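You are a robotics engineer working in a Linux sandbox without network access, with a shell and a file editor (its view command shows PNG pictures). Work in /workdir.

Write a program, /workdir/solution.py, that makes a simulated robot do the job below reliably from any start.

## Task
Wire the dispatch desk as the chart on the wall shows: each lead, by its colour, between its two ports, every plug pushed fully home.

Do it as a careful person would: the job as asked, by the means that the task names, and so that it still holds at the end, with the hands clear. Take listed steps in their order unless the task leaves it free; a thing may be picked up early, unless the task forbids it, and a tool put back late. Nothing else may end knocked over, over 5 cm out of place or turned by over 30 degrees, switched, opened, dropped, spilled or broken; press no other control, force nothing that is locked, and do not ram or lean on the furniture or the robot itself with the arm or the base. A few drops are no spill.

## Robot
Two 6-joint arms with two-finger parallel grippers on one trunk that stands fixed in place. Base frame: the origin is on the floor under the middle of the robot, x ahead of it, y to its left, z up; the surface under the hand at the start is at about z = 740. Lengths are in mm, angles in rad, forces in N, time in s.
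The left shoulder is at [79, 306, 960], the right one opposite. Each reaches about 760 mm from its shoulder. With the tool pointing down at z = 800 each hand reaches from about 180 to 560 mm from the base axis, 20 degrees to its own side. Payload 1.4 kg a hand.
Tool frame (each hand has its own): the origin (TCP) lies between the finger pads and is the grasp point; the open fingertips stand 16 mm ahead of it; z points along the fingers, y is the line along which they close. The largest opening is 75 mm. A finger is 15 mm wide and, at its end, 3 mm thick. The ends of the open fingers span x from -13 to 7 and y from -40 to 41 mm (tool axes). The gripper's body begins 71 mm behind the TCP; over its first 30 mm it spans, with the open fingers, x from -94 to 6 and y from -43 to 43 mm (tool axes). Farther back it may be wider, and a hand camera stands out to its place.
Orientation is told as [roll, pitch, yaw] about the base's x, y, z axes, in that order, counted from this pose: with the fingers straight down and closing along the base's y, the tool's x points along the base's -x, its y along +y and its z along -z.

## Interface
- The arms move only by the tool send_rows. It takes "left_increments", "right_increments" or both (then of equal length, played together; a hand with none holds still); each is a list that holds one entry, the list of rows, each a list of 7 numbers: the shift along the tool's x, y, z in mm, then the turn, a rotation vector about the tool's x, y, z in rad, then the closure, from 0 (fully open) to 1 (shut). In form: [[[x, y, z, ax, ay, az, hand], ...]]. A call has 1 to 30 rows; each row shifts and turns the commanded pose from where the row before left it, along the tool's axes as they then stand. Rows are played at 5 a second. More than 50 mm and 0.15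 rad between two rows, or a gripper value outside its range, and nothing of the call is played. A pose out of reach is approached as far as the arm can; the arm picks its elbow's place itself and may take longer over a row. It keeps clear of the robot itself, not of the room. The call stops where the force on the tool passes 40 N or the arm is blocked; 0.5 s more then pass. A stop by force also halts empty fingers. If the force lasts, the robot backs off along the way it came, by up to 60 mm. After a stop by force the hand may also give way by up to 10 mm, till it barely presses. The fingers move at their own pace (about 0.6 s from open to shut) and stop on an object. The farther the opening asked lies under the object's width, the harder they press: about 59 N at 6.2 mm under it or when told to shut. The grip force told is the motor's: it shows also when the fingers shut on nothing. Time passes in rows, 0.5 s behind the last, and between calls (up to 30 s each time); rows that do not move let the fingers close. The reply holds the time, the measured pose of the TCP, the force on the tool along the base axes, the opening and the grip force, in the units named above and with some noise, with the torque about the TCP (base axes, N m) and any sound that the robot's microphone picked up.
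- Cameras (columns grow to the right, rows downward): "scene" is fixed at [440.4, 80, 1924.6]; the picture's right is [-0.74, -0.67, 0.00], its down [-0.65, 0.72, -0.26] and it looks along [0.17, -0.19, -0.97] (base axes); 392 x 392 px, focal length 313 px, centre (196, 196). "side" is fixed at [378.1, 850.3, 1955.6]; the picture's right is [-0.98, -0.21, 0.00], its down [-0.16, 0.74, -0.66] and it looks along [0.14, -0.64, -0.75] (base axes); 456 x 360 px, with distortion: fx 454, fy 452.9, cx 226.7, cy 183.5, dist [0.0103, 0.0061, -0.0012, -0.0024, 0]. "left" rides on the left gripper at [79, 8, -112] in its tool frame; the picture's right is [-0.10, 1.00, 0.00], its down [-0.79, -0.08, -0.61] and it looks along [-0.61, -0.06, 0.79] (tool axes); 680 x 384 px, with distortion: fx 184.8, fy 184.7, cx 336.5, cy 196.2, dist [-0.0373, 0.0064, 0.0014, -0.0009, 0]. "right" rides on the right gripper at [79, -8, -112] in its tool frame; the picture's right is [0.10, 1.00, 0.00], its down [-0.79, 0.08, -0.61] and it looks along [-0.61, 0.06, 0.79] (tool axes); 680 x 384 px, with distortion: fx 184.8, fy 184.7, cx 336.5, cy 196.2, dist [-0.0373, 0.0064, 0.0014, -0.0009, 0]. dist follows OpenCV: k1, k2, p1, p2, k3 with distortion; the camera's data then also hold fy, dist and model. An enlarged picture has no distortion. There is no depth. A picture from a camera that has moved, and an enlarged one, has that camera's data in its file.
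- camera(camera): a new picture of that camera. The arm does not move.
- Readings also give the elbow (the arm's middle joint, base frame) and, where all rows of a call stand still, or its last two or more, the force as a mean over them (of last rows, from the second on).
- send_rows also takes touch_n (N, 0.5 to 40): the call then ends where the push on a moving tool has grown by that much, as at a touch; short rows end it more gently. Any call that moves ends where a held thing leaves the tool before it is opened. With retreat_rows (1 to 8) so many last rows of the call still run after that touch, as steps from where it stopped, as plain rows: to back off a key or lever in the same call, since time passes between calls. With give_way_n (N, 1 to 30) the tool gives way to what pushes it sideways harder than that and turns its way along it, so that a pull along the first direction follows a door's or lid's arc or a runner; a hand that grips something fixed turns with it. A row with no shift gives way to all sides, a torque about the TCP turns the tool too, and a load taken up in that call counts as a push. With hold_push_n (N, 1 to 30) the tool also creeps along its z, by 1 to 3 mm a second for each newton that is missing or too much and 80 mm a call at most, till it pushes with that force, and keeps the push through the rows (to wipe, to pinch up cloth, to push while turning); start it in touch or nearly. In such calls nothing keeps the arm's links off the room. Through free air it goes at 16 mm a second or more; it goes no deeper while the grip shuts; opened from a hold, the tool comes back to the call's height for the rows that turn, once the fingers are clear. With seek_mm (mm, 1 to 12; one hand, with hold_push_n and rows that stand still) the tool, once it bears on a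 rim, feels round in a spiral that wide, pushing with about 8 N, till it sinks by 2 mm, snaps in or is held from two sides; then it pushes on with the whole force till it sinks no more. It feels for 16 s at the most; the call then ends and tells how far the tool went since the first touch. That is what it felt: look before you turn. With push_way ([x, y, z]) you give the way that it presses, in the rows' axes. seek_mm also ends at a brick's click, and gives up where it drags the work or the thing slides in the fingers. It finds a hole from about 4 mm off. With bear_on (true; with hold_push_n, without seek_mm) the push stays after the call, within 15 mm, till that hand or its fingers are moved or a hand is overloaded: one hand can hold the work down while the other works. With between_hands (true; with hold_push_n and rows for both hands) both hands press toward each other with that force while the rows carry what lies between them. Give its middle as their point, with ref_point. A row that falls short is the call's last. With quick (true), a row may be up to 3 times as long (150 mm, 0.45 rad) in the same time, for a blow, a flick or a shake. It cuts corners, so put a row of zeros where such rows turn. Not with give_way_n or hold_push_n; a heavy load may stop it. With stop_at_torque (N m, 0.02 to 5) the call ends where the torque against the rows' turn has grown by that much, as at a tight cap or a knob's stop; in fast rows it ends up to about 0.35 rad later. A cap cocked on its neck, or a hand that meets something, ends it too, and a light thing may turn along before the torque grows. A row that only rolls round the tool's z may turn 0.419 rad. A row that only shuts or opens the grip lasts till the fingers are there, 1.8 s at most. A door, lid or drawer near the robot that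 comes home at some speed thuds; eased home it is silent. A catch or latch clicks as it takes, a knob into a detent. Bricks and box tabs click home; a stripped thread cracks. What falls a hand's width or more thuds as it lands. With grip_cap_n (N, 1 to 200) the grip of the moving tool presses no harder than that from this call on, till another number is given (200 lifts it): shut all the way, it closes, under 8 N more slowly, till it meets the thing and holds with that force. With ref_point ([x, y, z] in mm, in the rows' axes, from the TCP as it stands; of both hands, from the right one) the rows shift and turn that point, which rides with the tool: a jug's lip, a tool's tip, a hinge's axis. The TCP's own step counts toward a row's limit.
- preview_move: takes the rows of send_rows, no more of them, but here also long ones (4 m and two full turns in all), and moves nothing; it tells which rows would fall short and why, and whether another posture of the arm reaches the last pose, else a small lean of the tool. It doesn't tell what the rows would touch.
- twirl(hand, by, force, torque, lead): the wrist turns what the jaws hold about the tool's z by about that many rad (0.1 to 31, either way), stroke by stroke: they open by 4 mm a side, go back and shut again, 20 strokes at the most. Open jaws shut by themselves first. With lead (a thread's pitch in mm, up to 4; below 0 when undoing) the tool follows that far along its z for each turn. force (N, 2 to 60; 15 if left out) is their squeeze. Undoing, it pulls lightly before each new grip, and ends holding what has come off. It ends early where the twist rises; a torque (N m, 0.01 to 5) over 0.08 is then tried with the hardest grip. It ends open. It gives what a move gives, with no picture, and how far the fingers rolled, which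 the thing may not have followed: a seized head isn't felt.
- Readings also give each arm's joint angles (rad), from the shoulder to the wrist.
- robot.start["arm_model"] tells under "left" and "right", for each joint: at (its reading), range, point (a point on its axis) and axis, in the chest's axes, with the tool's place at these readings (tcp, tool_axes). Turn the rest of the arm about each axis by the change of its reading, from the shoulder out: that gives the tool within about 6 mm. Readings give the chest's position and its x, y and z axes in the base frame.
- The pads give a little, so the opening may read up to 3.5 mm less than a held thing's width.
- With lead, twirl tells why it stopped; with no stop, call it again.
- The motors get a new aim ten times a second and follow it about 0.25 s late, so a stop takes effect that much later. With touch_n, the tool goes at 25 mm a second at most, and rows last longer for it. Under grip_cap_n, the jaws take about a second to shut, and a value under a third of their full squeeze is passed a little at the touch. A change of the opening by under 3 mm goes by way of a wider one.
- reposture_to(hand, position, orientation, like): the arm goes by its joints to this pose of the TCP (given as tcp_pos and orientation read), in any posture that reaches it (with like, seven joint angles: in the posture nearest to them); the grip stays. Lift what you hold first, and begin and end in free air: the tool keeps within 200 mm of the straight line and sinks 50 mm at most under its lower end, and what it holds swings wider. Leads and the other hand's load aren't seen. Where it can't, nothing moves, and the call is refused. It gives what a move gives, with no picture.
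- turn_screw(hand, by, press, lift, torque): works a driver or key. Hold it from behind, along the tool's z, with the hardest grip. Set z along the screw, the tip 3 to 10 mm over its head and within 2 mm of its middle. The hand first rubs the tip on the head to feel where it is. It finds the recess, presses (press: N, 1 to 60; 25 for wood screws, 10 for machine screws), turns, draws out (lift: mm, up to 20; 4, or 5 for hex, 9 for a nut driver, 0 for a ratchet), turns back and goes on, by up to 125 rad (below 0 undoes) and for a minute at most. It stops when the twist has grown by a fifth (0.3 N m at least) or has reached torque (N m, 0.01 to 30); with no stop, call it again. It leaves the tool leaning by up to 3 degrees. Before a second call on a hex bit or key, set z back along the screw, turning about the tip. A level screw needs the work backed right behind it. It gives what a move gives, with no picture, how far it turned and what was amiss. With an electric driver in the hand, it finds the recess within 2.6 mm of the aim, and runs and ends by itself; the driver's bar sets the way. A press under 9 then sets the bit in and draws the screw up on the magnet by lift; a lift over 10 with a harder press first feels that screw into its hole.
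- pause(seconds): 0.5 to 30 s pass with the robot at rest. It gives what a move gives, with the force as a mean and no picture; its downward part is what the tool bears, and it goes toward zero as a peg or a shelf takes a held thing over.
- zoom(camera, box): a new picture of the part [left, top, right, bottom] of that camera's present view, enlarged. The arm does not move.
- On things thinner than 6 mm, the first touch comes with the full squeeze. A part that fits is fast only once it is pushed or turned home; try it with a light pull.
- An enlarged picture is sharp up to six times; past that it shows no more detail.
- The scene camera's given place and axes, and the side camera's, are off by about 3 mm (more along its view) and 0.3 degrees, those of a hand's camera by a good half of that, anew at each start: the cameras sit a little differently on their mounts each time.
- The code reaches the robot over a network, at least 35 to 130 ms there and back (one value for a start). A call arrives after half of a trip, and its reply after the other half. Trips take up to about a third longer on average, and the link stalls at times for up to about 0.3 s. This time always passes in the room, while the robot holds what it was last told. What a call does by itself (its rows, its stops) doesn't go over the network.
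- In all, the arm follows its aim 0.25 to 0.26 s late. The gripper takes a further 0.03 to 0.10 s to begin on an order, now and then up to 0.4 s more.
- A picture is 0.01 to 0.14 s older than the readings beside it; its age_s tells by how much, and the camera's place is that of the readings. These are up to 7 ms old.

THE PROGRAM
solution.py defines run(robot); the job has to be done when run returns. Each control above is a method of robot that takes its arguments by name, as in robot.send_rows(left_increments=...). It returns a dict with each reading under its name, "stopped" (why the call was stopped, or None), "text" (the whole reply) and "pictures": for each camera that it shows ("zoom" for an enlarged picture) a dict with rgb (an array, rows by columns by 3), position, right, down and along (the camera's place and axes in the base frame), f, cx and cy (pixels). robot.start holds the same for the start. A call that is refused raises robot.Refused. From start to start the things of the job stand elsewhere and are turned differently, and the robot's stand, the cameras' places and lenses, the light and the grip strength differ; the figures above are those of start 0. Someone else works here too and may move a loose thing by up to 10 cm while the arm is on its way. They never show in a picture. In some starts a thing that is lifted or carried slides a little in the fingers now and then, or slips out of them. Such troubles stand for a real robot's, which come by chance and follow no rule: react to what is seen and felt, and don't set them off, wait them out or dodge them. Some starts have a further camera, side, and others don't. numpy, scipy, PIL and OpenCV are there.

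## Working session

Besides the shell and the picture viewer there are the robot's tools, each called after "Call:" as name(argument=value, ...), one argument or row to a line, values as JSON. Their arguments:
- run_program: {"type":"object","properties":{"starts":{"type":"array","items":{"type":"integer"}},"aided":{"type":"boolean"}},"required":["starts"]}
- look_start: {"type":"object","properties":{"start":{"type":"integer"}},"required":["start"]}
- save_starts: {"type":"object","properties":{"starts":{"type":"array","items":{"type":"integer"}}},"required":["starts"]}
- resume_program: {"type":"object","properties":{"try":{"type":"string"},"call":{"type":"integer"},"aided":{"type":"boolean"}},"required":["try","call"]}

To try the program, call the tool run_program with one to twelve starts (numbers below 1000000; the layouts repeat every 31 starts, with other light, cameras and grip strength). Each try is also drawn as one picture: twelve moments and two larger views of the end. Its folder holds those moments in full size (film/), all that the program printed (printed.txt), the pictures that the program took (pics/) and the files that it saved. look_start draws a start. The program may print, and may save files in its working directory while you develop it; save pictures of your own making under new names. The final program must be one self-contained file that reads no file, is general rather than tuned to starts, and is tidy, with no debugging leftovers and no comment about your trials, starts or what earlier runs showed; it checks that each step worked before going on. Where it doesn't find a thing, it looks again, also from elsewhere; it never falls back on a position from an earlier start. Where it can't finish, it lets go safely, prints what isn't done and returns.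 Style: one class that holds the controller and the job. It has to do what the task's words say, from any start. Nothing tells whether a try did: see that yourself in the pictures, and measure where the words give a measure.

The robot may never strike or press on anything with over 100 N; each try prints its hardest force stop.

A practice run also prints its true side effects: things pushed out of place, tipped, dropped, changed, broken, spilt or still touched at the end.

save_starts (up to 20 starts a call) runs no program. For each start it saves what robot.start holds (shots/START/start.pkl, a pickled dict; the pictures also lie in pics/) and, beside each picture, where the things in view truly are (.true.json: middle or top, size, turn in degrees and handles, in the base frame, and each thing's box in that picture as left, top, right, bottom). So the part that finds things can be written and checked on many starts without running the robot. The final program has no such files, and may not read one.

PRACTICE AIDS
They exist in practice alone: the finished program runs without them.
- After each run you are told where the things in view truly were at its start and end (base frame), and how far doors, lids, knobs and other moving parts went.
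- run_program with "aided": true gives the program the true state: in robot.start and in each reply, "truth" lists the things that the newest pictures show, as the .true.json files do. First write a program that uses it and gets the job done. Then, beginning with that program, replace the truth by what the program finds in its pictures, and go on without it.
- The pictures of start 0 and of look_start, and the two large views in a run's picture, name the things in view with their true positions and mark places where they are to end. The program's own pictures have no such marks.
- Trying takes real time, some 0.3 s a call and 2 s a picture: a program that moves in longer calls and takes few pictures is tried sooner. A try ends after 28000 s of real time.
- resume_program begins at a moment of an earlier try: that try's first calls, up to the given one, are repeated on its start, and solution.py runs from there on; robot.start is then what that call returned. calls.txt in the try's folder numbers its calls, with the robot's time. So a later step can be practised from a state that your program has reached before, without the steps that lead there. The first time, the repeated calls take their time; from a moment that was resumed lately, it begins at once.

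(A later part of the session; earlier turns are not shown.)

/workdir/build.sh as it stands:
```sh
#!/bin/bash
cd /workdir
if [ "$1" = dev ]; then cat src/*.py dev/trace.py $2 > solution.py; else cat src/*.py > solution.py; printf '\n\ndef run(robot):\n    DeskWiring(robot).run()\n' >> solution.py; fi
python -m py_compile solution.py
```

```bash
cd /workdir && sed -n 246,532p src/n_job.py
```

```text
            return None
        clutter = {at: self.clutter(port.colour, plug.kind, level, at) for at in (GRIP_AT, 23, 14, 7)}
        tried = [old for old in self.tried if old.port.colour == port.colour and same_plug(level, old.plug)]
        options = []
        for hand, lean, yaw, at, tilt in product(self.hands, (LEAN, LEAN + 6, 20, 0, -20), (0, 180), clutter,
                                                 (0, 14, -14)):
            on_plug = grasp_on(PLUGS[plug.kind].height, yaw, lean, at)
            tool = level @ pose(about("x", tilt)) @ on_plug
            room, space = self.can_grasp(hand, tool)
            if space < 0:
                continue
            crowded = clutter[at] >= 0.25
            direct = (lean >= LEAN and yaw == 0 and at >= GRIP_AT and not (crowded and plug.kind == "barrel")
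                      and self.can_plug(hand, port, on_plug, 7.0))
            way = (hand.name, lean, yaw, at, tilt)
            cost = (abs(at - GRIP_AT) * 4 + lean - LEAN + 150 * clutter[at] + 6 * abs(tilt) if direct else
                    110 + abs(at - 14) + abs(lean - 10) / 2 + yaw / 3 + 60 * clutter[at] + 3 * abs(tilt))
            cost += 300 * max(0, 0.18 - room) + 10 * max(0, 14 - space)
            cost += sum(40 * old.phantom + 12 * sum(new == used for new, used in zip(way, old.way)) for old in tried)
            options.append(Record(hand=hand, port=port, way=way, plug=level, tool=tool, cost=cost, direct=direct,
                                  gap=6.0 if clutter[at] > 0.03 else 10.0, crowded=crowded, phantom=False))
        options.sort(key=lambda grasp: grasp.cost)
        if not options or options[0].direct:
            return next(iter(options), None)
        return min({grasp.hand.name: grasp for grasp in options[::-1] if not grasp.direct}.values(),
                   key=lambda grasp: grasp.cost + 0.5 * self.resting_place(
                       grasp.hand, port, level, inverse(level) @ grasp.tool, False)[0])

    def next_grasp(self, pairs):
        """Chooses among a lead's plugs; the end that pulls the other after it is the better."""
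        grasps = [grasp for grasp in (self.best_grasp(*pair) for pair in pairs) if grasp and grasp.cost < 400]
        return min(grasps, default=None, key=lambda grasp: grasp.cost - sum(
            np.linalg.norm(middle_of(plug.pose) - self.port_pose(grasp.port)[:3, 3])
            for port, plug in pairs if port is not grasp.port))

    def resting_place(self, hand, port, here, on_plug, on_side):
        """Where to lay a plug taken from here so that a hand can take it for plugging, as (cost, pose).

        Its cable may turn it back some way. One that is held on its side is set on an edge, to fall flat.
        """
        wanted = grasp_on(PLUGS[port.kind].height, 0, LEAN, GRIP_AT)
        takers = [taker for taker in self.hands if self.room(taker, self.port_pose(port) @ wanted) > 0.12]
        before = apply(self.port_pose(port), (-130, 0, 0))[:2]
        anchor = apply(self.port_pose(self.partner(port)), (-TAIL - 30, 0, 0))[:2]
        spots = corners(np.arange(self.desk.edge + 90, self.desk.front - 75, 11),
                        self.desk.points[0, 80:-80:17, 1], 0)[:, :2]
        moves = spots - middle_of(here)[:2]
        berth = 32 + 0.5 * np.maximum(0, spots[:, 0] - self.desk.front + 150)
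        costs = (0.4 * np.linalg.norm(moves, axis=1) + 0.4 * np.maximum(0, -moves @ here[:2, 0])
                 + 0.35 * np.linalg.norm(spots - before, axis=1)
                 + 4 * np.maximum(0, berth - self.on_map(self.distance_map(port.colour), spots)))
        if self.partner(port).filled:
            slack = max(np.linalg.norm(place - anchor) for place in (middle_of(here)[:2], before))
            costs += 8 * np.maximum(0, np.linalg.norm(spots - anchor, axis=1) - max(slack - 30, 150))
        best = 999, here
        for index, yaw, roll in product(np.argsort(costs)[:240:3], range(-120, 121, 20), (38, -38) if on_side else (0,)):
            level = lying(port.kind, spots[index], yaw)
            untwists = roll * (level[:2, 1] @ (anchor - spots[index])) * (-1) ** (port.rolls // 2) <= 0
            cost = costs[index] + 0.5 * abs(wrap(yaw - heading(here))) + 0.1 * abs(yaw) + 150 * (not untwists)
            if cost > best[0]:
                continue
            trailing = np.degrees(np.arctan2(*(spots[index] - apply(here, (-125, 0, 0))[:2])[::-1]))
            sprung = lying(port.kind, spots[index], yaw + np.clip(0.7 * wrap(trailing - yaw), -27, 27))
            for plug in (level, sprung):
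                cost += 200 * max(0, 0.4 - max([self.room(taker, plug @ wanted) for taker in takers], default=0))
            if cost > best[0]:
                continue
            spot = lying(port.kind, spots[index], yaw, 0, 90 + np.sign(roll) * 90 - roll if roll else 0)
            room, space = self.can_grasp(hand, spot @ on_plug)
            cost += (200 * max(0, 0.15 - room) + 150 * self.clutter(port.colour, port.kind, level, GRIP_AT)
                     + 13 * max(0, 18 - clearance(apply(level @ wanted, hand_shape(28)), self.obstacles())))
            if space >= 14 and cost < best[0]:
                best = cost, spot
        return best

    # ---- taking a plug and laying it down

    def look_at_lying(self, hand, colour, kinds, guess):
        """The plug that a hand sees near a guess; one that points the other way has to fit clearly better."""
        view = self.view(hand.name, self.close_view(hand, middle_of(guess), 150), self.camera(hand), colour)
        best = None
        for yaws, handicap in ((range(-24, 25, 6), 0.0), ((170, 180, 190), 0.12)):
            fits = [fit_lying(view, kind, [lying(kind, middle_of(guess), heading(guess) + yaw) for yaw in yaws],
                              grid((26, 1.3), (26, 1.3), (0, 1))) for kind in kinds]
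            if max(fit.merit for fit in fits) < 0.96:
                fits = [fit_tilted(view, fit) for fit in fits]
            fit = max(fits, key=lambda each: each.merit)
            if not best or fit.merit > best.merit + handicap:
                best = fit
            if best.merit > 0.85:
                break
        return best

    def line_up(self, grasp, kinds):
        """Looks at a plug from just above its grasp, twice if it lies off; returns it and how to grip it."""
        hand, colour, tool, guess = grasp.hand, grasp.port.colour, grasp.tool, grasp.plug
        hand.opening = 40.0
        for lowest in (80.0, 0.0):
            self.travel(hand, shifted(tool, UP * HOVER), lowest)
            if not hand.fingers_seen:
                self.look_at_fingers(hand)
            plug = self.look_at_lying(hand, colour, kinds, guess)
            (direction, pitch, roll), (_, lean, yaw, at, tilt) = attitude(plug.pose), grasp.way
            if plug.merit < 0.6 or abs(wrap(direction - heading(guess))) > 90:
                grasp.phantom = True
                raise RuntimeError(f"the {colour} plug does not lie as it was seen")
            plug.across, plug.height = PLUGS[plug.kind].width, PLUGS[plug.kind].height
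            if abs(roll) > 55:
                plug.across, plug.height, roll = plug.height, plug.across, roll - np.sign(roll) * 90
            if abs(roll) > 14:
                tilt = np.clip(roll - np.sign(roll) * 10, -30, 30)
            on_plug = grasp_on(plug.height - 2 * HIGH_GRIP * grasp.crowded, yaw, lean, at)
            tool, guess = turned(middle_of(plug.pose), direction, np.clip(pitch - 5, 0, 15), tilt) @ on_plug, plug.pose
            if self.room(hand, tool) < 0.01:
                raise RuntimeError(f"the {colour} plug lies out of the wrist's reach")
            if np.linalg.norm(twist_between(self.tool(hand), shifted(tool, UP * HOVER)) / spread(14, 12)) < 1:
                break
        return plug, on_plug, tool, plug.across + grasp.gap + abs(roll - tilt) / 6

    def descend(self, hand, tool, lowest=-14.0):
        """Lowers the tool through a pose until it bears lightly on something; returns how far above it ends."""
        rise = self.tool(hand)[2, 3] - tool[2, 3]
        for _ in range(16):
            self.steer(hand, shifted(tool, UP * max(min(rise - 3.5, 0.55 * rise), lowest)), max(3.0, rise / 5))
            before, rise = rise, self.tool(hand)[2, 3] - tool[2, 3]
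            bearing = self.readings[f"{hand.name}_wrist_force"][2]
            if bearing > (2.8 if before - rise < 1.7 else 5.0):
                self.command(hand, self.read_angles(hand) + self.tension(hand) * 2 / bearing)
                break
            if rise < lowest + 0.9:
                break
        return rise

    def reach_down(self, hand, tool, opening, level=DESK):
        """Sets the fingertips on what lies at this level, the tool having this pose as seen from above."""
        hand.opening = opening
        tool = shifted(tool, UP * (level - apply(tool, hand_shape(round(opening)))[:, 2].min()))
        rise = self.descend(hand, tool)
        if rise > 8.5:
            raise RuntimeError("something lies under the fingers")
        return shifted(tool, UP * rise)

    def close_on(self, hand, expected):
        """Grips a plug; where more is caught, the fingers slide down close along it and grip again."""
        width = self.grip(hand, 0.0)
        if width > expected - 0.4:
            self.grip(hand, width + 7)
            tool = self.tool(hand)
            self.command(hand, self.angles_for(hand, shifted(tool, UP * 8)))
            self.grip(hand, expected + 2.5)
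            self.command(hand, self.angles_for(hand, shifted(tool, -UP * 3)), 4.0)
            width = self.grip(hand, 0.0)
        return width + PAD_GIVE

    def take(self, grasp):
        """Grips a plug and lifts it; returns the port that this plug turns out to be for.

        Where it lies crowded, the fingers feel for its top and grip it above the cables beside it.
        """
        hand, colour = grasp.hand, grasp.port.colour
        ports = {port.kind: port for port in self.open_ports(colour) + [grasp.port]}
        plug, on_plug, tool, opening = self.line_up(grasp, ports)
        if grasp.crowded:
            on_top = self.reach_down(hand, tool, 2.0, DESK + plug.height)
            self.command(hand, self.angles_for(hand, shifted(on_top, UP * 8)))
            self.grip(hand, opening)
            self.descend(hand, shifted(on_top, UP * (HIGH_GRIP - plug.height)), 0.0)
        else:
            self.reach_down(hand, tool, opening)
        width = self.close_on(hand, plug.across)
        if not 8.5 < width < 21:
            raise RuntimeError(f"the fingers did not close on the {colour} plug")
        misfit, kind, on_side = min((abs(size - width) + 0.5 * (kind != plug.kind), kind, on_side) for kind in ports
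                                    for on_side, size in enumerate((PLUGS[kind].width, PLUGS[kind].height)))
        if misfit > 1.4:
            kind, on_side = plug.kind, plug.across < plug.height
        gripped = self.tool(hand) @ inverse(on_plug) @ pose(about("x", 90 * on_side))
        gripped[2, 3] += np.clip((middle_of(plug.pose) - middle_of(gripped))[2] / 2, -2, 1)
        hand.plug = Record(colour=colour, kind=kind, on_side=on_side, taken_from=gripped, views={},
                           square=misfit <= 1.4 and not on_side and not (grasp.crowded and kind == "barrel"),
                           in_camera=inverse(self.camera(hand)) @ gripped)
        self.command(hand, self.angles_for(hand, shifted(self.tool(hand), UP * HOVER)), 12.0)
        self.check_hold(hand)
        return ports[kind]

    def measure_hold(self, hand, where, least, picture=None):
        """Fits the plug between the fingers, anew if it has slid, and keeps a fit that scores well enough."""
        plug = hand.plug
        picture = picture or self.close_view(hand, middle_of(self.camera(hand) @ plug.in_camera), 75)
        view = plug.views[where] = self.view(hand.name, picture, pose(), plug.colour)
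        for _ in range(3):
            prior = plug.in_camera
            fit = fit_held(view, [other for other in plug.views.values() if other is not view], plug.kind, prior)
            if fit.score > least:
                plug.in_camera = fit.pose
            if np.linalg.norm(twist_between(prior, plug.in_camera)[3:]) < 0.07:
                break
        return fit.score

    def let_go(self, hand):
        """Opens the fingers a little and draws them back."""
        hand.plug = None
        self.grip(hand, np.clip(self.readings[f"{hand.name}_opening"] + 12, 20.0, 40.0))
        drawn = self.tool(hand) @ pose(None, (0, 0, -24))
        back, up = (self.angles_for(hand, tool) for tool in (drawn, shifted(drawn, UP * 22)))
        self.play(hand, self.ramp_to(hand, joint_angles(hand.arm, hand.aim), back, 9.0)
                  + self.ramp_to(hand, back, up, 12.0))

    def lay_down(self, hand, port):
        """Lays the held plug in a good place, or as far on the way there as it gets."""
        on_plug = inverse(self.held(hand))
        spot = self.resting_place(hand, port, hand.plug.taken_from, on_plug, hand.plug.on_side)[1]
        tool = spot @ on_plug
        port.rolls += hand.plug.on_side
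        port.plug_seen = middle_of(spot)
        try:
            self.travel(hand, shifted(tool, UP * 20))
        except RuntimeError:
            tool = shifted(self.tool(hand), UP * (tool - self.tool(hand))[2, 3])
            raise
        finally:
            if hand.plug:
                self.descend(hand, tool)
                self.let_go(hand)

    def overhang(self, colour):
        """Where a lead's cable runs over the desk's front edge, if it does."""
        spots = find_cable(self.desk.leads[colour], self.desk.points)[0]
        inward = spots[:, 0] - self.desk.edge
        for spot in spots[inward < 11]:
            if (np.linalg.norm(spots[inward > 22] - spot, axis=1) < 45).any():
                return spot
        return None

    def cable_grasp(self, colour, end):
        """A hand, a pose of its tool and a place for gripping a lead's cable near its loose end."""
        spots, directions = find_cable(self.desk.leads[colour], self.desk.points)
        costs = (np.abs(np.linalg.norm(spots - end, axis=1) - 45 - 12 * (self.setbacks[colour] % 3))
                 + 8 * np.maximum(0, 16 - self.on_map(self.distance_map(colour), spots)))
        seats = [self.port_pose(port)[:3, 3] for port in self.ports if port.filled and port.colour == colour]
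        for index in np.argsort(costs)[::6]:
            if all(np.linalg.norm(spots[index] - seat) > 120 for seat in seats):
                for lean, hand, yaw in product((0, 20, -20), self.hands, (0, 180)):
                    tool = flat(*spots[index, :2], directions[index] + yaw) @ grasp_on(0, 0, lean, 0)
                    room, space = self.can_grasp(hand, tool)
                    if room > 0.2 and space > 12:
                        return hand, tool, spots[index]
        raise RuntimeError(f"the {colour} lead is out of reach")

    def tug_goal(self, hand, tool, spot, end, port, reach):
        """Where to take a gripped cable so that its loose end trails about `reach` mm into the open."""
        goals = corners(self.desk.front - np.arange(90, 220, 20), spot[1] + np.arange(-180, 181, 20), spot[2])
        trail, lengths = np.linalg.norm(end - spot), np.linalg.norm(end - goals, axis=1) + 1
        ends = goals + (end - goals) * (trail / lengths)[:, None]
        costs = (np.abs(lengths - trail - reach) + 0.5 * (np.linalg.norm(goals - spot, axis=1) + trail - lengths)
                 + 3 * np.maximum(0, 35 - self.on_map(self.distance_map(port.colour), ends)))
        if self.partner(port).filled:
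            anchor = apply(self.port_pose(self.partner(port)), (-TAIL - 10, 0, 0))
            costs += 8 * np.maximum(0, np.linalg.norm(goals - anchor, axis=1) - 0.92 * np.linalg.norm(spot - anchor))
        for goal in goals[np.argsort(costs)]:
            if self.can_grasp(hand, shifted(tool, goal - spot))[1] > 12:
                return shifted(tool, goal - spot)
        return tool

    def tug(self, colour, end):
        """Draws a lead by its cable into the open, when the plug at this end cannot be seen or taken."""
        self.tugged = colour
        hand, tool, spot = self.cable_grasp(colour, end)
        hand.opening, hand.wary = 40.0, True
        self.travel(hand, shifted(tool, UP * HOVER))
        view = self.view(hand.name, self.close_view(hand, spot, 150), self.camera(hand), colour)
        points = desk_points(spot - 35, spot + 35) - UP * 3.5
        seen = find_cable(seen_at(view, view.like, points), points)[0] - spot
        if len(seen) == 0:
            raise RuntimeError(f"the {colour} cable does not lie where it was seen")
        tool = shifted(tool, seen[np.linalg.norm(seen, axis=1).argmin()] * (1, 1, 0))
        reach, lift = (200, 100.0) if end[0] < self.desk.edge + 11 else (70, 50.0)
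        goal = self.tug_goal(hand, tool, spot, end, self.open_ports(colour)[0], reach)
        self.reach_down(hand, tool, 15.0)
        self.grip(hand, 0.0)
        self.travel(hand, shifted(goal, UP * 12), lift)
        self.let_go(hand)
        for port in self.open_ports(colour):
            port.plug_seen = None

    # ---- plugging
```

```bash
cd /workdir && cat src/m_core.py; cat dev/trace.py
```

```text
# ------------------------------------------------------------------------ the controller and the job

CHART = {"green": (("printer", "USB"), ("computer", "USB 1")),
         "red": (("printer", "24 V"), ("power", "24 V")),
         "black": (("power", "12 V"), ("computer", "12 V")),
         "yellow": (("power", "NET"), ("computer", "NET")),
         "white": (("computer", "USB 2"), ("scale", "USB"))}
SHORT_LEADS = ("yellow", "white")
LEAN = 40.0  # degrees by which the fingers lean ahead, to stay clear of a front while plugging
GRIP_AT = 19.0  # mm behind its shoulder at which a plug is gripped for that
HOVER = 45.0  # mm above a grasp from where the hand takes a last look
HIGH_GRIP = 3.5  # mm above the desk at which the fingertips stay where cables lie beside a plug
PAD_GIVE = 1.1  # mm by which the opening reads less than a held plug's width
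AIMS = np.array([(0, 0, 0.4), (0, 0, 1.0), (0, 0, -1.3), (0, 1.3, 0.6), (0, -1.3, 0.6)])  # off a port's middle
FLEX = 0.3  # mm by which the readings run ahead of the plug for each newton of push

ARM_DOUBT = np.radians([2.5] * 6 + [0.8] * 6 + [0.05, 0.1, 0.15, 0.3, 0.3, 0.3])
ARM_SAG = np.radians([0, 0.2, 0.25, 0.35, 0.2, 0])
MOUNT_DOUBT = spread(1.7, 0.27)
SLACK_DOUBT = spread(1.4, 0.4)
SCENE_DOUBT = np.array([7.0, 7.0])
DEVICE_DOUBT = np.array([60.0, 60.0, 15.0])


class DeskWiring:
    """The controller and the job.

    One Kalman filter holds what the cameras tell: each arm's joint errors, each camera's seat
    on its mount, the slack left over at the present pose, and where the devices stand.
    A step that does not work out raises RuntimeError, and the job goes on from a new look.
    """

    def __init__(self, robot):
        self.robot = robot
        self.readings = robot.start
        self.heard = set()
        self.state, self.doubt = np.zeros(0), np.zeros((0, 0))
        self.hands = [self.add_hand(name) for name in HANDS]
        self.devices = {name: self.add_unknowns(np.zeros(3), DEVICE_DOUBT) for name in DEVICES}
        self.scene = self.add_unknowns(np.zeros(2), SCENE_DOUBT)
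        self.first_doubt = self.doubt.copy()
        self.known, self.calibrated, self.registered = set(), False, False
        self.ports = [Record(colour=colour, device=device, label=label, across=across, kind=kind,
                             filled=False, snapped=False, inspected=False, plug_seen=None, rolls=0, misses=0)
                      for colour, ends in CHART.items() for device, wanted in ends
                      for label, across, kind in DEVICES[device].ports if label == wanted]
        self.desk = None
        self.desk_colours = {}
        self.setbacks = dict.fromkeys(CHART, 0)
        self.failures = 0
        self.tried = []
        self.tugged = None
        self.in_doubt = []

    # ---- the filter

    def add_unknowns(self, values, deviations):
        part = np.arange(len(values)) + len(self.state)
        self.state = np.r_[self.state, values]
        self.doubt = np.pad(self.doubt, (0, len(values)))
        self.doubt[part, part] = np.square(deviations)
        return part

    def add_hand(self, name):
        start = self.robot.start
        hand = Record(name=name, side=1 if name == "left" else -1, lens=start["pictures"][name],
                      arm=build_arm(start["arm_model"][name], np.array(start["chest position"])),
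                      errors=self.add_unknowns(np.r_[np.zeros(12), ARM_SAG], ARM_DOUBT),
                      mount=self.add_unknowns(np.zeros(6), MOUNT_DOUBT),
                      slack=self.add_unknowns(np.zeros(6), SLACK_DOUBT),
                      opening=75.0, plug=None, parked=False, wary=False, fingers_seen=False)
        hand.aim = self.read_tool(hand)
        hand.camera = inverse(hand.aim) @ camera_pose(hand.lens)
        return hand

    def read_tool(self, hand):
        rotation = Rotation.from_euler("xyz", self.readings[f"{hand.name}_orientation"]).as_matrix()
        return pose(rotation @ TOOL_DOWN, self.readings[f"{hand.name}_tcp_pos"])

    def read_angles(self, hand):
        return joint_angles(hand.arm, self.read_tool(hand))

    def tool(self, hand, state=None):
        """Where the tool truly is."""
        state = self.state if state is None else state
        angles = self.read_angles(hand)
        angles = angles + joint_errors(hand.arm, angles, state[hand.errors])
        return nudged(arm_chain(hand.arm, angles)[0], state[hand.slack])

    def angles_for(self, hand, tool):
        """The joint readings at which the tool truly has this pose."""
        true = joint_angles(hand.arm, nudged(tool, -self.state[hand.slack]))
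        angles = true
        for _ in range(3):
            angles = true - joint_errors(hand.arm, angles, self.state[hand.errors])
        return angles

    def camera_on_tool(self, hand, state=None):
        return nudged(hand.camera, (self.state if state is None else state)[hand.mount])

    def camera(self, hand, state=None):
        return self.tool(hand, state) @ self.camera_on_tool(hand, state)

    def device(self, name, state=None):
        return flat(*(self.state if state is None else state)[self.devices[name]])

    def revised(self, parts, residual):
        """The filter's state and doubt after a measurement whose residual depends on some parts."""
        used = np.concatenate(parts)
        root = np.linalg.cholesky(self.doubt[np.ix_(used, used)])
        gain = np.linalg.solve(root, self.doubt[used]).T
        count = len(residual(self.state))
        step, information = solve(lambda x: np.r_[residual(self.state + gain @ x), x],
                                  np.zeros(len(used)), np.full(len(used), 1e-3), 3)
        step, information = solve(lambda x: np.r_[residual(self.state + gain @ x), x],
                                  step, np.full(len(used), 1e-3), 3, count)
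        shrink = np.eye(len(used)) - np.linalg.inv(information)
        return self.state + gain @ step, self.doubt - gain @ shrink @ gain.T, step @ step

    def loosen(self, part, deviations):
        self.doubt[part, part] += np.square(deviations)

    def age_slack(self, hand, moved):
        """The slack known at one pose tells less the farther the hand has gone."""
        keep = np.exp(-(np.linalg.norm(moved / spread(150, 40)) + 0.05))
        self.state[hand.slack] *= keep
        self.doubt[hand.slack] *= keep
        self.doubt[:, hand.slack] *= keep
        self.loosen(hand.slack, SLACK_DOUBT * np.sqrt(1 - keep ** 2))

    # ---- sounds and pictures

    def listen(self, reply):
        self.heard.update(re.findall(r"\b(snap|pop)\b", reply["text"]))
        return reply

    def enlarged(self, name, pixel, factor):
        size = np.array(self.robot.start["pictures"][name]["rgb"].shape[1::-1])
        half = size / np.clip(factor, 1.2, 6.0) / 2
        middle = np.clip(pixel, half, size - half)
        box = [int(round(edge)) for edge in (*(middle - half), *(middle + half))]
        return self.listen(self.robot.zoom(camera=name, box=box))["pictures"]["zoom"]

    def close_view(self, hand, point, width):
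        """An enlarged picture that shows about `width` mm around a point."""
        local = apply(inverse(self.camera(hand)), point)
        factor = hand.lens["rgb"].shape[1] * local[2] / (hand.lens["f"] * width)
        return self.enlarged(hand.name, project(hand.lens, local), factor)

    def view(self, name, picture, camera, colour):
        """A picture prepared for finding one colour, with the desk as the measure of its light."""
        desk = desk_colour(picture["rgb"])
        if desk is not None:
            self.desk_colours[name] = desk
        return prepared(picture, camera, colour, self.desk_colours.get(name, DESK_COLOUR * 200))

    def absorb(self, hand, picture, name, marks):
        """Updates the filter from a front's marks, unless it cannot explain them."""
        def residual(state):
            seen = apply(inverse(self.camera(hand, state)) @ self.device(name, state), marks.places)
            return ((project(picture, seen) - marks.pixels) / marks.doubt[:, None]).ravel()

        state, doubt, surprise = self.revised([hand.errors, hand.mount, hand.slack,
                                               self.devices[name]], residual)
        if surprise > 60 or np.median(np.abs(residual(state))) > 1.6:
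            return False
        self.state, self.doubt = state, doubt
        return True

    def discover(self, hand, picture, names):
        """Looks for fronts anywhere in a picture and measures each in a closer one; returns those found."""
        camera, found = self.camera(hand), set()
        planes = [inverse(camera) @ flat(camera[0, 3] + distance, camera[1, 3], yaw)
                  for distance in np.geomspace(135, 440, 23) for yaw in range(-25, 26, 5)]
        guesses = find_fronts(picture, sorted(names), planes, (260, 60))
        for name in sorted(guesses, key=lambda name: (name not in self.known, -len(DEVICES[name].ports))):
            score, guess = guesses[name]
            if score < 0.42:
                continue
            closer = self.close_view(hand, apply(self.camera(hand) @ guess, (0, 0, DEVICES[name].level)), 230)
            marks = front_marks(closer, name, front_marks(picture, name, guess).pose)
            if marks.distinct >= 2 + sum(2 - port.filled for port in self.ports if port.device == name):
                if name not in self.known:
                    seen = self.camera(hand) @ marks.pose
                    self.state[self.devices[name]] = *seen[:2, 3], heading(seen)
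                if self.absorb(hand, closer, name, marks):
                    found.add(name)
        self.known |= found
        return found

    def track(self, hand, picture, fresh=None):
        """Updates the filter from the known fronts in a picture; returns those that it showed.

        The front named as `fresh` has just been measured, so that a single distinct mark will do.
        """
        shown = []
        for name in sorted(self.known, key=lambda name: np.linalg.norm(
                self.device(name)[:3, 3] - self.tool(hand)[:3, 3])):
            guess = inverse(self.camera(hand)) @ self.device(name)
            places = apply(guess, on_front(*front_drawing(name, 1)[1][:, :2].T))
            if (inverse(guess)[0, 3] > -30 or pixel_size(picture, guess).max() > 2.0
                    or (in_picture(picture, project(picture, places)) & (places[:, 2] > 40)).sum() < 3):
                continue
            marks = front_marks(picture, name, guess)
            if marks.distinct < 4:
                guess = find_fronts(picture, [name], [guess], (25, 25))[name][1]
                marks = max(marks, front_marks(picture, name, guess), key=lambda found: found.distinct)
            needed = 1 if name == fresh and len(marks.places) > 5 else 3
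            if marks.distinct >= needed and self.absorb(hand, picture, name, marks):
                shown.append(name)
        return shown

    def look_at_fingers(self, hand):
        """Finds how the camera sits on the hand, from where it sees the fingertips."""
        def residual(state):
            return (project(picture, apply(inverse(self.camera_on_tool(hand, state)), tips))
                    - project(picture, apply(inverse(hand.camera), tips + shifts))).ravel() / 2.5

        picture = self.close_view(hand, apply(self.tool(hand), (0, 0, 10)), 110)
        view = self.view(hand.name, picture, hand.camera, "black")
        tips = corners(4, np.array([-1, 1]) * (self.readings[f"{hand.name}_opening"] / 2 + 1.7), FINGERTIP[0, 2])
        scores, shifts = zip(*(find_fingertip(view, tip) for tip in tips))
        if min(scores) > 0.4 and np.ptp(shifts, axis=0).max() < 1.1:
            self.state, self.doubt, _ = self.revised([hand.mount], residual)
            hand.fingers_seen = True

    # ---- motion

    def play(self, hand, postures):
        """Sends a hand through commanded postures; returns whether all were played."""
        hand.parked = False
        for first in range(0, len(postures), 30):
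            rows = []
            for angles in postures[first:first + 30]:
                step = inverse(hand.aim) @ arm_chain(hand.arm, angles)[0]
                shift, spin = step[:3, 3].round(1), turn_vector(step[:3, :3]).round(3)
                rows.append([*map(float, shift), *map(float, spin), float(1 - hand.opening / 75)])
                hand.aim = hand.aim @ pose(turn(spin), shift)
            before = self.read_tool(hand)
            self.readings = self.listen(self.robot.send_rows(**{f"{hand.name}_increments": [rows]}))
            self.age_slack(hand, twist_between(before, self.read_tool(hand)))
            if self.readings["stopped"] or "out of reach" in self.readings["text"]:
                hand.aim = self.read_tool(hand)
                return False
        return True

    def ramp_to(self, hand, start, goal, pace):
        """Postures from one to another, the tool going `pace` mm a row at most."""
        twist = twist_between(arm_chain(hand.arm, start)[0], arm_chain(hand.arm, goal)[0])
        count = int(max(np.linalg.norm(twist[:3]) / pace,
                        np.linalg.norm(twist[3:]) / min(0.13, pace / 150))) + 1
        return list(np.linspace(start, goal, count + 1)[1:])

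    def command(self, hand, angles, pace=8.0):
        return self.play(hand, self.ramp_to(hand, joint_angles(hand.arm, hand.aim), angles, pace) + [angles])

    def tension(self, hand):
        return joint_angles(hand.arm, hand.aim) - self.read_angles(hand)

    def ease(self, hand, angles, pace):
        """A short move that has to go through, with the plug staying in the fingers."""
        played = self.command(hand, angles, pace)
        self.check_hold(hand)
        if not played:
            raise RuntimeError(f"the {hand.name} arm was stopped")

    def steer(self, hand, goal, pace=8.0):
        """A short step to a true pose, keeping the tension that carries the joints' friction."""
        self.ease(hand, self.angles_for(hand, goal) + self.tension(hand), pace)

    def grip(self, hand, opening):
        """Sets the fingers and returns the opening that they came to."""
        hand.opening = opening
        self.play(hand, [joint_angles(hand.arm, hand.aim)] * 4)
        return self.readings[f"{hand.name}_opening"]

    def port_pose(self, port):
        """The pose of a plug that is home in this port."""
        return self.device(port.device) @ pose(None, (0, -port.across, DEVICES[port.device].level))

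    def box(self, name):
        depth, width, height = DEVICES[name].size
        return self.device(name), (0, -width / 2, 0), (depth, width / 2, height)

    def obstacles(self):
        """The devices and the plugs in them, as boxes."""
        return ([self.box(name) for name in sorted(self.known)]
                + [(self.port_pose(port), (-TAIL - 2, -9, -6), (0, 9, 6)) for port in self.ports if port.filled])

    def room(self, hand, tool):
        """How far (rad) the arm is from its limits with the tool at this pose; 100 mm count as 1."""
        room = joint_room(hand.arm, joint_angles(hand.arm, tool))
        if room < -0.14:
            return room
        angles = self.angles_for(hand, tool)
        return min(joint_room(hand.arm, angles),
                   clearance(apply(arm_chain(hand.arm, angles)[0], hand_shape(16)), [BEAM]) / 100)

    def path(self, hand, stops):
        """Postures along straight lines between true poses, the wrist turning as its joints allow."""
        low, high = hand.arm.limits.T + [[0.02], [-0.02]]
        low[2] = 0.3
        ends = [np.clip(self.angles_for(hand, stop), low, high) for stop in stops]
        postures = []
        for first, last in zip(ends, ends[1:]):
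            start, goal = (arm_chain(hand.arm, angles)[0][:3, 3] for angles in (first, last))
            count = int(max(np.linalg.norm(goal - start) / 24, np.abs(last - first).max() / 0.1)) + 1
            for part in np.arange(1, count + 1) / count:
                rotation = arm_chain(hand.arm, first + (last - first) * part)[0][:3, :3]
                postures.append(np.clip(joint_angles(hand.arm, pose(rotation, start + (goal - start) * part)),
                                        low, high))
        return postures

    def free_space(self, hand, postures):
        """The least distance of the hand and its plug from any obstacle over some postures."""
        def swept(all_angles):
            tools = [arm_chain(hand.arm, angles)[0] for angles in all_angles]
            return np.vstack([part for tool in tools
                              for part in (hand_points(hand.arm, tool, round(max(hand.opening, 16))), apply(tool, load))])

        load = apply(self.held(hand), corners((13, -TAIL), (-8, 8), -6)) if hand.plug else np.zeros((1, 3))
        true = [angles + joint_errors(hand.arm, angles, self.state[hand.errors]) for angles in postures]
        return min(clearance(swept(true), self.obstacles()), 3 * clearance(swept(postures), [BEAM]))

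    def travel(self, hand, goal, lowest=80.0):
        """Takes the tool to a true pose, `lowest` mm over the desk or as much higher as it must."""
        start = self.tool(hand)
        needed = min(15.0, self.free_space(hand, [self.read_angles(hand), self.angles_for(hand, goal)]) - 3)
        routes = []
        for height in DESK + lowest + np.array([0, 35, 80, 135, 190]):
            over = [shifted(end, UP * max(0, height - end[2, 3])) for end in (start, goal)]
            route = self.path(hand, [start, *over, goal])
            routes.append((self.free_space(hand, route), route))
            if routes[-1][0] >= needed:
                break
        postures = [joint_angles(hand.arm, hand.aim)]
        for angles in max(routes, key=lambda each: round(each[0]))[1]:
            if np.abs(angles - postures[-1]).max() > 0.004:
                postures += self.ramp_to(hand, postures[-1], angles, 30.0 if hand.plug else 45.0)
        self.follow(hand, postures[1:] + postures[-1:])

    def follow(self, hand, postures):
        """Plays postures and checks that the arm came along; stepwise where a cable may get caught."""
        for part in np.array_split(postures, len(postures) if hand.wary and hand.opening == 0 else 1):
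            self.check_lag(hand, self.play(hand, part))
        hand.aim = nudged(hand.aim, 0.25 * twist_between(hand.aim, self.read_tool(hand)))

    def check_lag(self, hand, played=True):
        """Eases off and gives up the move where something holds the hand back."""
        lag = twist_between(hand.aim, self.read_tool(hand)) / (spread(16, 3) if hand.opening == 0 else spread(25, 6))
        if not played or np.linalg.norm(lag.reshape(2, 3), axis=1).max() > 1:
            self.command(hand, self.read_angles(hand), 20.0)
            self.check_hold(hand)
            raise RuntimeError(f"something held the {hand.name} arm back")
        self.check_hold(hand)

    def park(self):
        """Takes both hands out of the view from above."""
        for hand in self.hands:
            if not hand.parked:
                self.travel(hand, leaning((235, 470 * hand.side, 1000), 40 * hand.side, 0))
                hand.parked = True

    def held(self, hand):
        """The held plug's pose in the tool's frame."""
        return self.camera_on_tool(hand) @ hand.plug.in_camera

    def check_hold(self, hand):
        if hand.plug and self.readings[f"{hand.name}_opening"] < 7.0:
            colour, hand.plug = hand.plug.colour, None
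            raise RuntimeError(f"the {colour} plug slipped out of the fingers")


import pickle, time, traceback, copy
np.set_printoptions(precision=1,suppress=True,linewidth=200)
CAP=1300
def extra(st): return [l for l in st['text'].split('\n') if not l.startswith(('left_','right_','t:','chest','left joints','right joints','stops so far'))]
def show(T): return np.r_[T[:3,3],np.degrees(turn_vector(T[:3,:3]))]
class Enough(BaseException): pass
class Proxy:
    def __init__(s,r,start=None,n=0): s.r=r; s.start=start or r.start; s.Refused=r.Refused; s.n=n; s.truth=r.start.get('truth'); s.t0=r.start['t']; s.dead=False
    def __getattr__(s,k):
        def call(**kw):
            if s.dead: raise Enough()
            s.n+=1; out=getattr(s.r,k)(**kw); s.truth=out.get('truth',s.truth); s.dead=out.get('t',0)>s.t0+CAP
            return out
        return call
class Traced(DeskWiring):
    def __init__(s,robot):
        super().__init__(Proxy(robot)); s.open()
    def open(s): s.f=open('trace.txt','w'); s.log=[]; s.moves=[]; s.stack=[]; s.snaps={}; s.truths={}
    def snap(s): s.snaps[s.robot.n]=copy.deepcopy({k:v for k,v in vars(s).items() if k not in('robot','f','log','moves','stack','snaps','truths','desk','readings')})
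    def say(s,*a): print(f"[{s.robot.n} {s.readings['t']:.0f}]"+' '*len(s.stack),*a,file=s.f,flush=True)
    def true_plug(s,h,colour=None,dev=None):
        colour=colour or h.plug.colour
        T=[t for t in s.robot.truth or [] if t['name']==colour+' plug']
        if not T: return ''
        t=min(T,key=lambda t:np.linalg.norm(t['centre']-s.tool(h)[:3,3]))
        return f"TRUE {t['centre']} yaw {wrap(t['yaw']+90)} tilt {t['tilt']} "+' '.join(f"dev {d['centre'][:2]} {wrap(d['yaw']+90)}" for d in s.robot.truth if d['name'].split()[-1]==dev and 'yaw' in d)
    def enlarged(s,name,pixel,factor):
        p=super().enlarged(name,pixel,factor); h={h.name:h for h in s.hands}.get(name)
        s.log.append(dict(n=s.robot.n,name=name,stack=list(s.stack),picture={k:v for k,v in p.items() if k!='rgb'},png=cv2.imencode('.png',p['rgb'])[1].tobytes(),truth=s.robot.truth,state=s.state.copy(),doubt=np.float32(s.doubt),
            camera=s.camera(h) if h else None,tool=s.tool(h) if h else None,plug={**vars(h.plug),'views':{}} if h and h.plug else None,readings={k:v for k,v in s.readings.items() if k not in('pictures','truth','arm_model')},desk=s.desk_colours.get(name),
            port=dict(vars(s.port)) if getattr(s,'port',None) else None,guess=getattr(s,'guess',None),filled=[p.filled for p in s.ports]))
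        return p
    def play(s,h,postures):
        ok=super().play(h,postures); e=extra(s.readings)
        s.moves.append((s.robot.n,h.name,list(s.stack),joint_angles(h.arm,h.aim),s.read_angles(h),s.readings[h.name+'_wrist_force'],len(postures),s.readings[h.name+'_opening'])); s.truths[s.robot.n]=s.robot.truth
        if e: s.say('!',e)
        return ok
def hook(name,before=None,after=None):
    if not hasattr(DeskWiring,name): return
    def f(s,*a,**k):
        if name=='step': s.snap()
        if before: s.say(name,*before(s,*a))
        s.stack.append(name); t=time.process_time()
        try: r=getattr(DeskWiring,name)(s,*a,**k)
        except Exception as e:
            if not getattr(e,'said',0): s.say('SETBACK',e); e.said=1
            raise
        finally: s.stack.pop()
        if after: s.say(name,'->',*after(s,r,*a),f'cpu {time.process_time()-t:.1f}' if time.process_time()-t>1 else '')
        return r
    setattr(Traced,name,f)
def _h(s,g):
    s.port=p=g.port; s.guess=g.plug; return (p.colour,p.device,g.way,g.gap,'CROWDED'*int(g.crowded),round(g.cost),middle_of(g.plug)[:2].round(),round(heading(g.plug)))
def _i(s,p): s.port=p; return (p.colour,p.device)
brief=lambda r:','.join(f"({f.kind} {middle_of(f.pose)[0]:.0f} {middle_of(f.pose)[1]:.0f} {heading(f.pose):.0f} m{f.merit:.2f})" for f in r)
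force=lambda s,h:s.readings[h.name+'_wrist_force']
heldtip=lambda s,h: show(leaning((0,0,0),0,LEAN)@s.held(h))
hook('handle',_h)
hook('tug',lambda s,c,e:(c,e))
hook('tug_goal',None,lambda s,r,h,t,sp,*a:(h.name,sp,r[:3,3]))
hook('inspect',_i,lambda s,r,p:(p.filled,))
hook("discover",None,lambda s,r,*a:(r,))
hook("look_at_fingers",None,lambda s,r,h:(h.fingers_seen,s.state[h.mount][:3]))
hook("track",None,lambda s,r,*a:(r,))
hook('find_devices',None,lambda s,r:[s.state[p].round(1) for n,p in s.devices.items()])
hook('survey',None,lambda s,r:(s.state[s.scene],s.desk.edge,round(s.desk.front)))
hook('register',lambda s:[s.state[p].round(1) for n,p in s.devices.items()],lambda s,r:[s.state[p].round(1) for n,p in s.devices.items()])
hook('search_from_above',None,lambda s,r,c:(c,brief(r),))
hook('search_by_hand',None,lambda s,r,c:(c,brief(r),))
hook('next_grasp',None,lambda s,r,p:(len(p),))
hook('look_at_lying',None,lambda s,r,h,c,*a:(r.kind,round(r.merit,2),apply(r.pose,((PLUGS[r.kind].tip[0]-38)/2,0,0)),np.round(attitude(r.pose)),s.true_plug(h,c)))
hook('grip',None,lambda s,r,h,o:(round(o,1),r,'z',round(apply(s.tool(h),FINGERTIP)[:,2].min()-DESK,1),force(s,h)))
hook('measure_hold',None,lambda s,r,h,*a:(round(r,2),heldtip(s,h)))
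hook('look_at_port',None,lambda s,r,h,p,*a:(bool(r),s.tip(h,p) if h.plug else '',s.state[s.devices[p.device]],s.true_plug(h,p.colour,p.device)))
hook('aim',None,lambda s,r,h,p,o:(o,s.tip(h,p),force(s,h),s.true_plug(h)))
hook('feed',None,lambda s,r,h,p,o:(s.tip(h,p),force(s,h),s.true_plug(h,None,p.device)))
hook('press',None,lambda s,r,h,p,F,*a:(f'F {F:.1f}',s.tip(h,p),show(inverse(s.port_pose(p))@s.tool(h)@s.held(h))[3:],force(s,h),s.true_plug(h,None,p.device)))
hook('push_home',None,lambda s,r,*a:(r,))
hook('back_out',None,lambda s,r,*a:(r,))
hook('resting_place',None,lambda s,r,h,*a:(middle_of(r[1]).round(),np.round(attitude(r[1])),h.name[0],round(r[0])))
for n in ('advance','grip_in_port','seat','step','take','bring','lay_down','let_go','travel','steer'): hook(n)
hook('descend',None,lambda s,r,*a:(round(r,1),))
def go(J):
    try: J.run()
    except Enough: print('time cap')
    except Exception: J.say(traceback.format_exc()); print(traceback.format_exc()[-400:])
    finally:
        pickle.dump((J.log,J.moves,dict(J.robot.start)),open('log.pkl','wb')); pickle.dump(J.snaps,open('snaps.pkl','wb')); pickle.dump(J.truths,open('truths.pkl','wb'))
def resumed(robot,run,n):
    J=Traced.__new__(Traced); vars(J).update(pickle.load(open(f'/workdir/runs/{run}/snaps.pkl','rb'))[n])
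    J.robot=Proxy(robot,pickle.load(open(f'/workdir/runs/{run}/log.pkl','rb'))[2],n); J.readings=robot.start; J.desk=None; J.open(); vars(J).setdefault('tugged',None); [vars(h).setdefault('wary',False) for h in J.hands]
    return J
def run(robot): go(Traced(robot))
```

```bash
cd /workdir && sed -i 's/^CAP=1300/CAP=1800/' dev/trace.py && ./build.sh dev && mkdir -p old/src022 && cp src/*.py old/src022/
```

```text
(no output)
```

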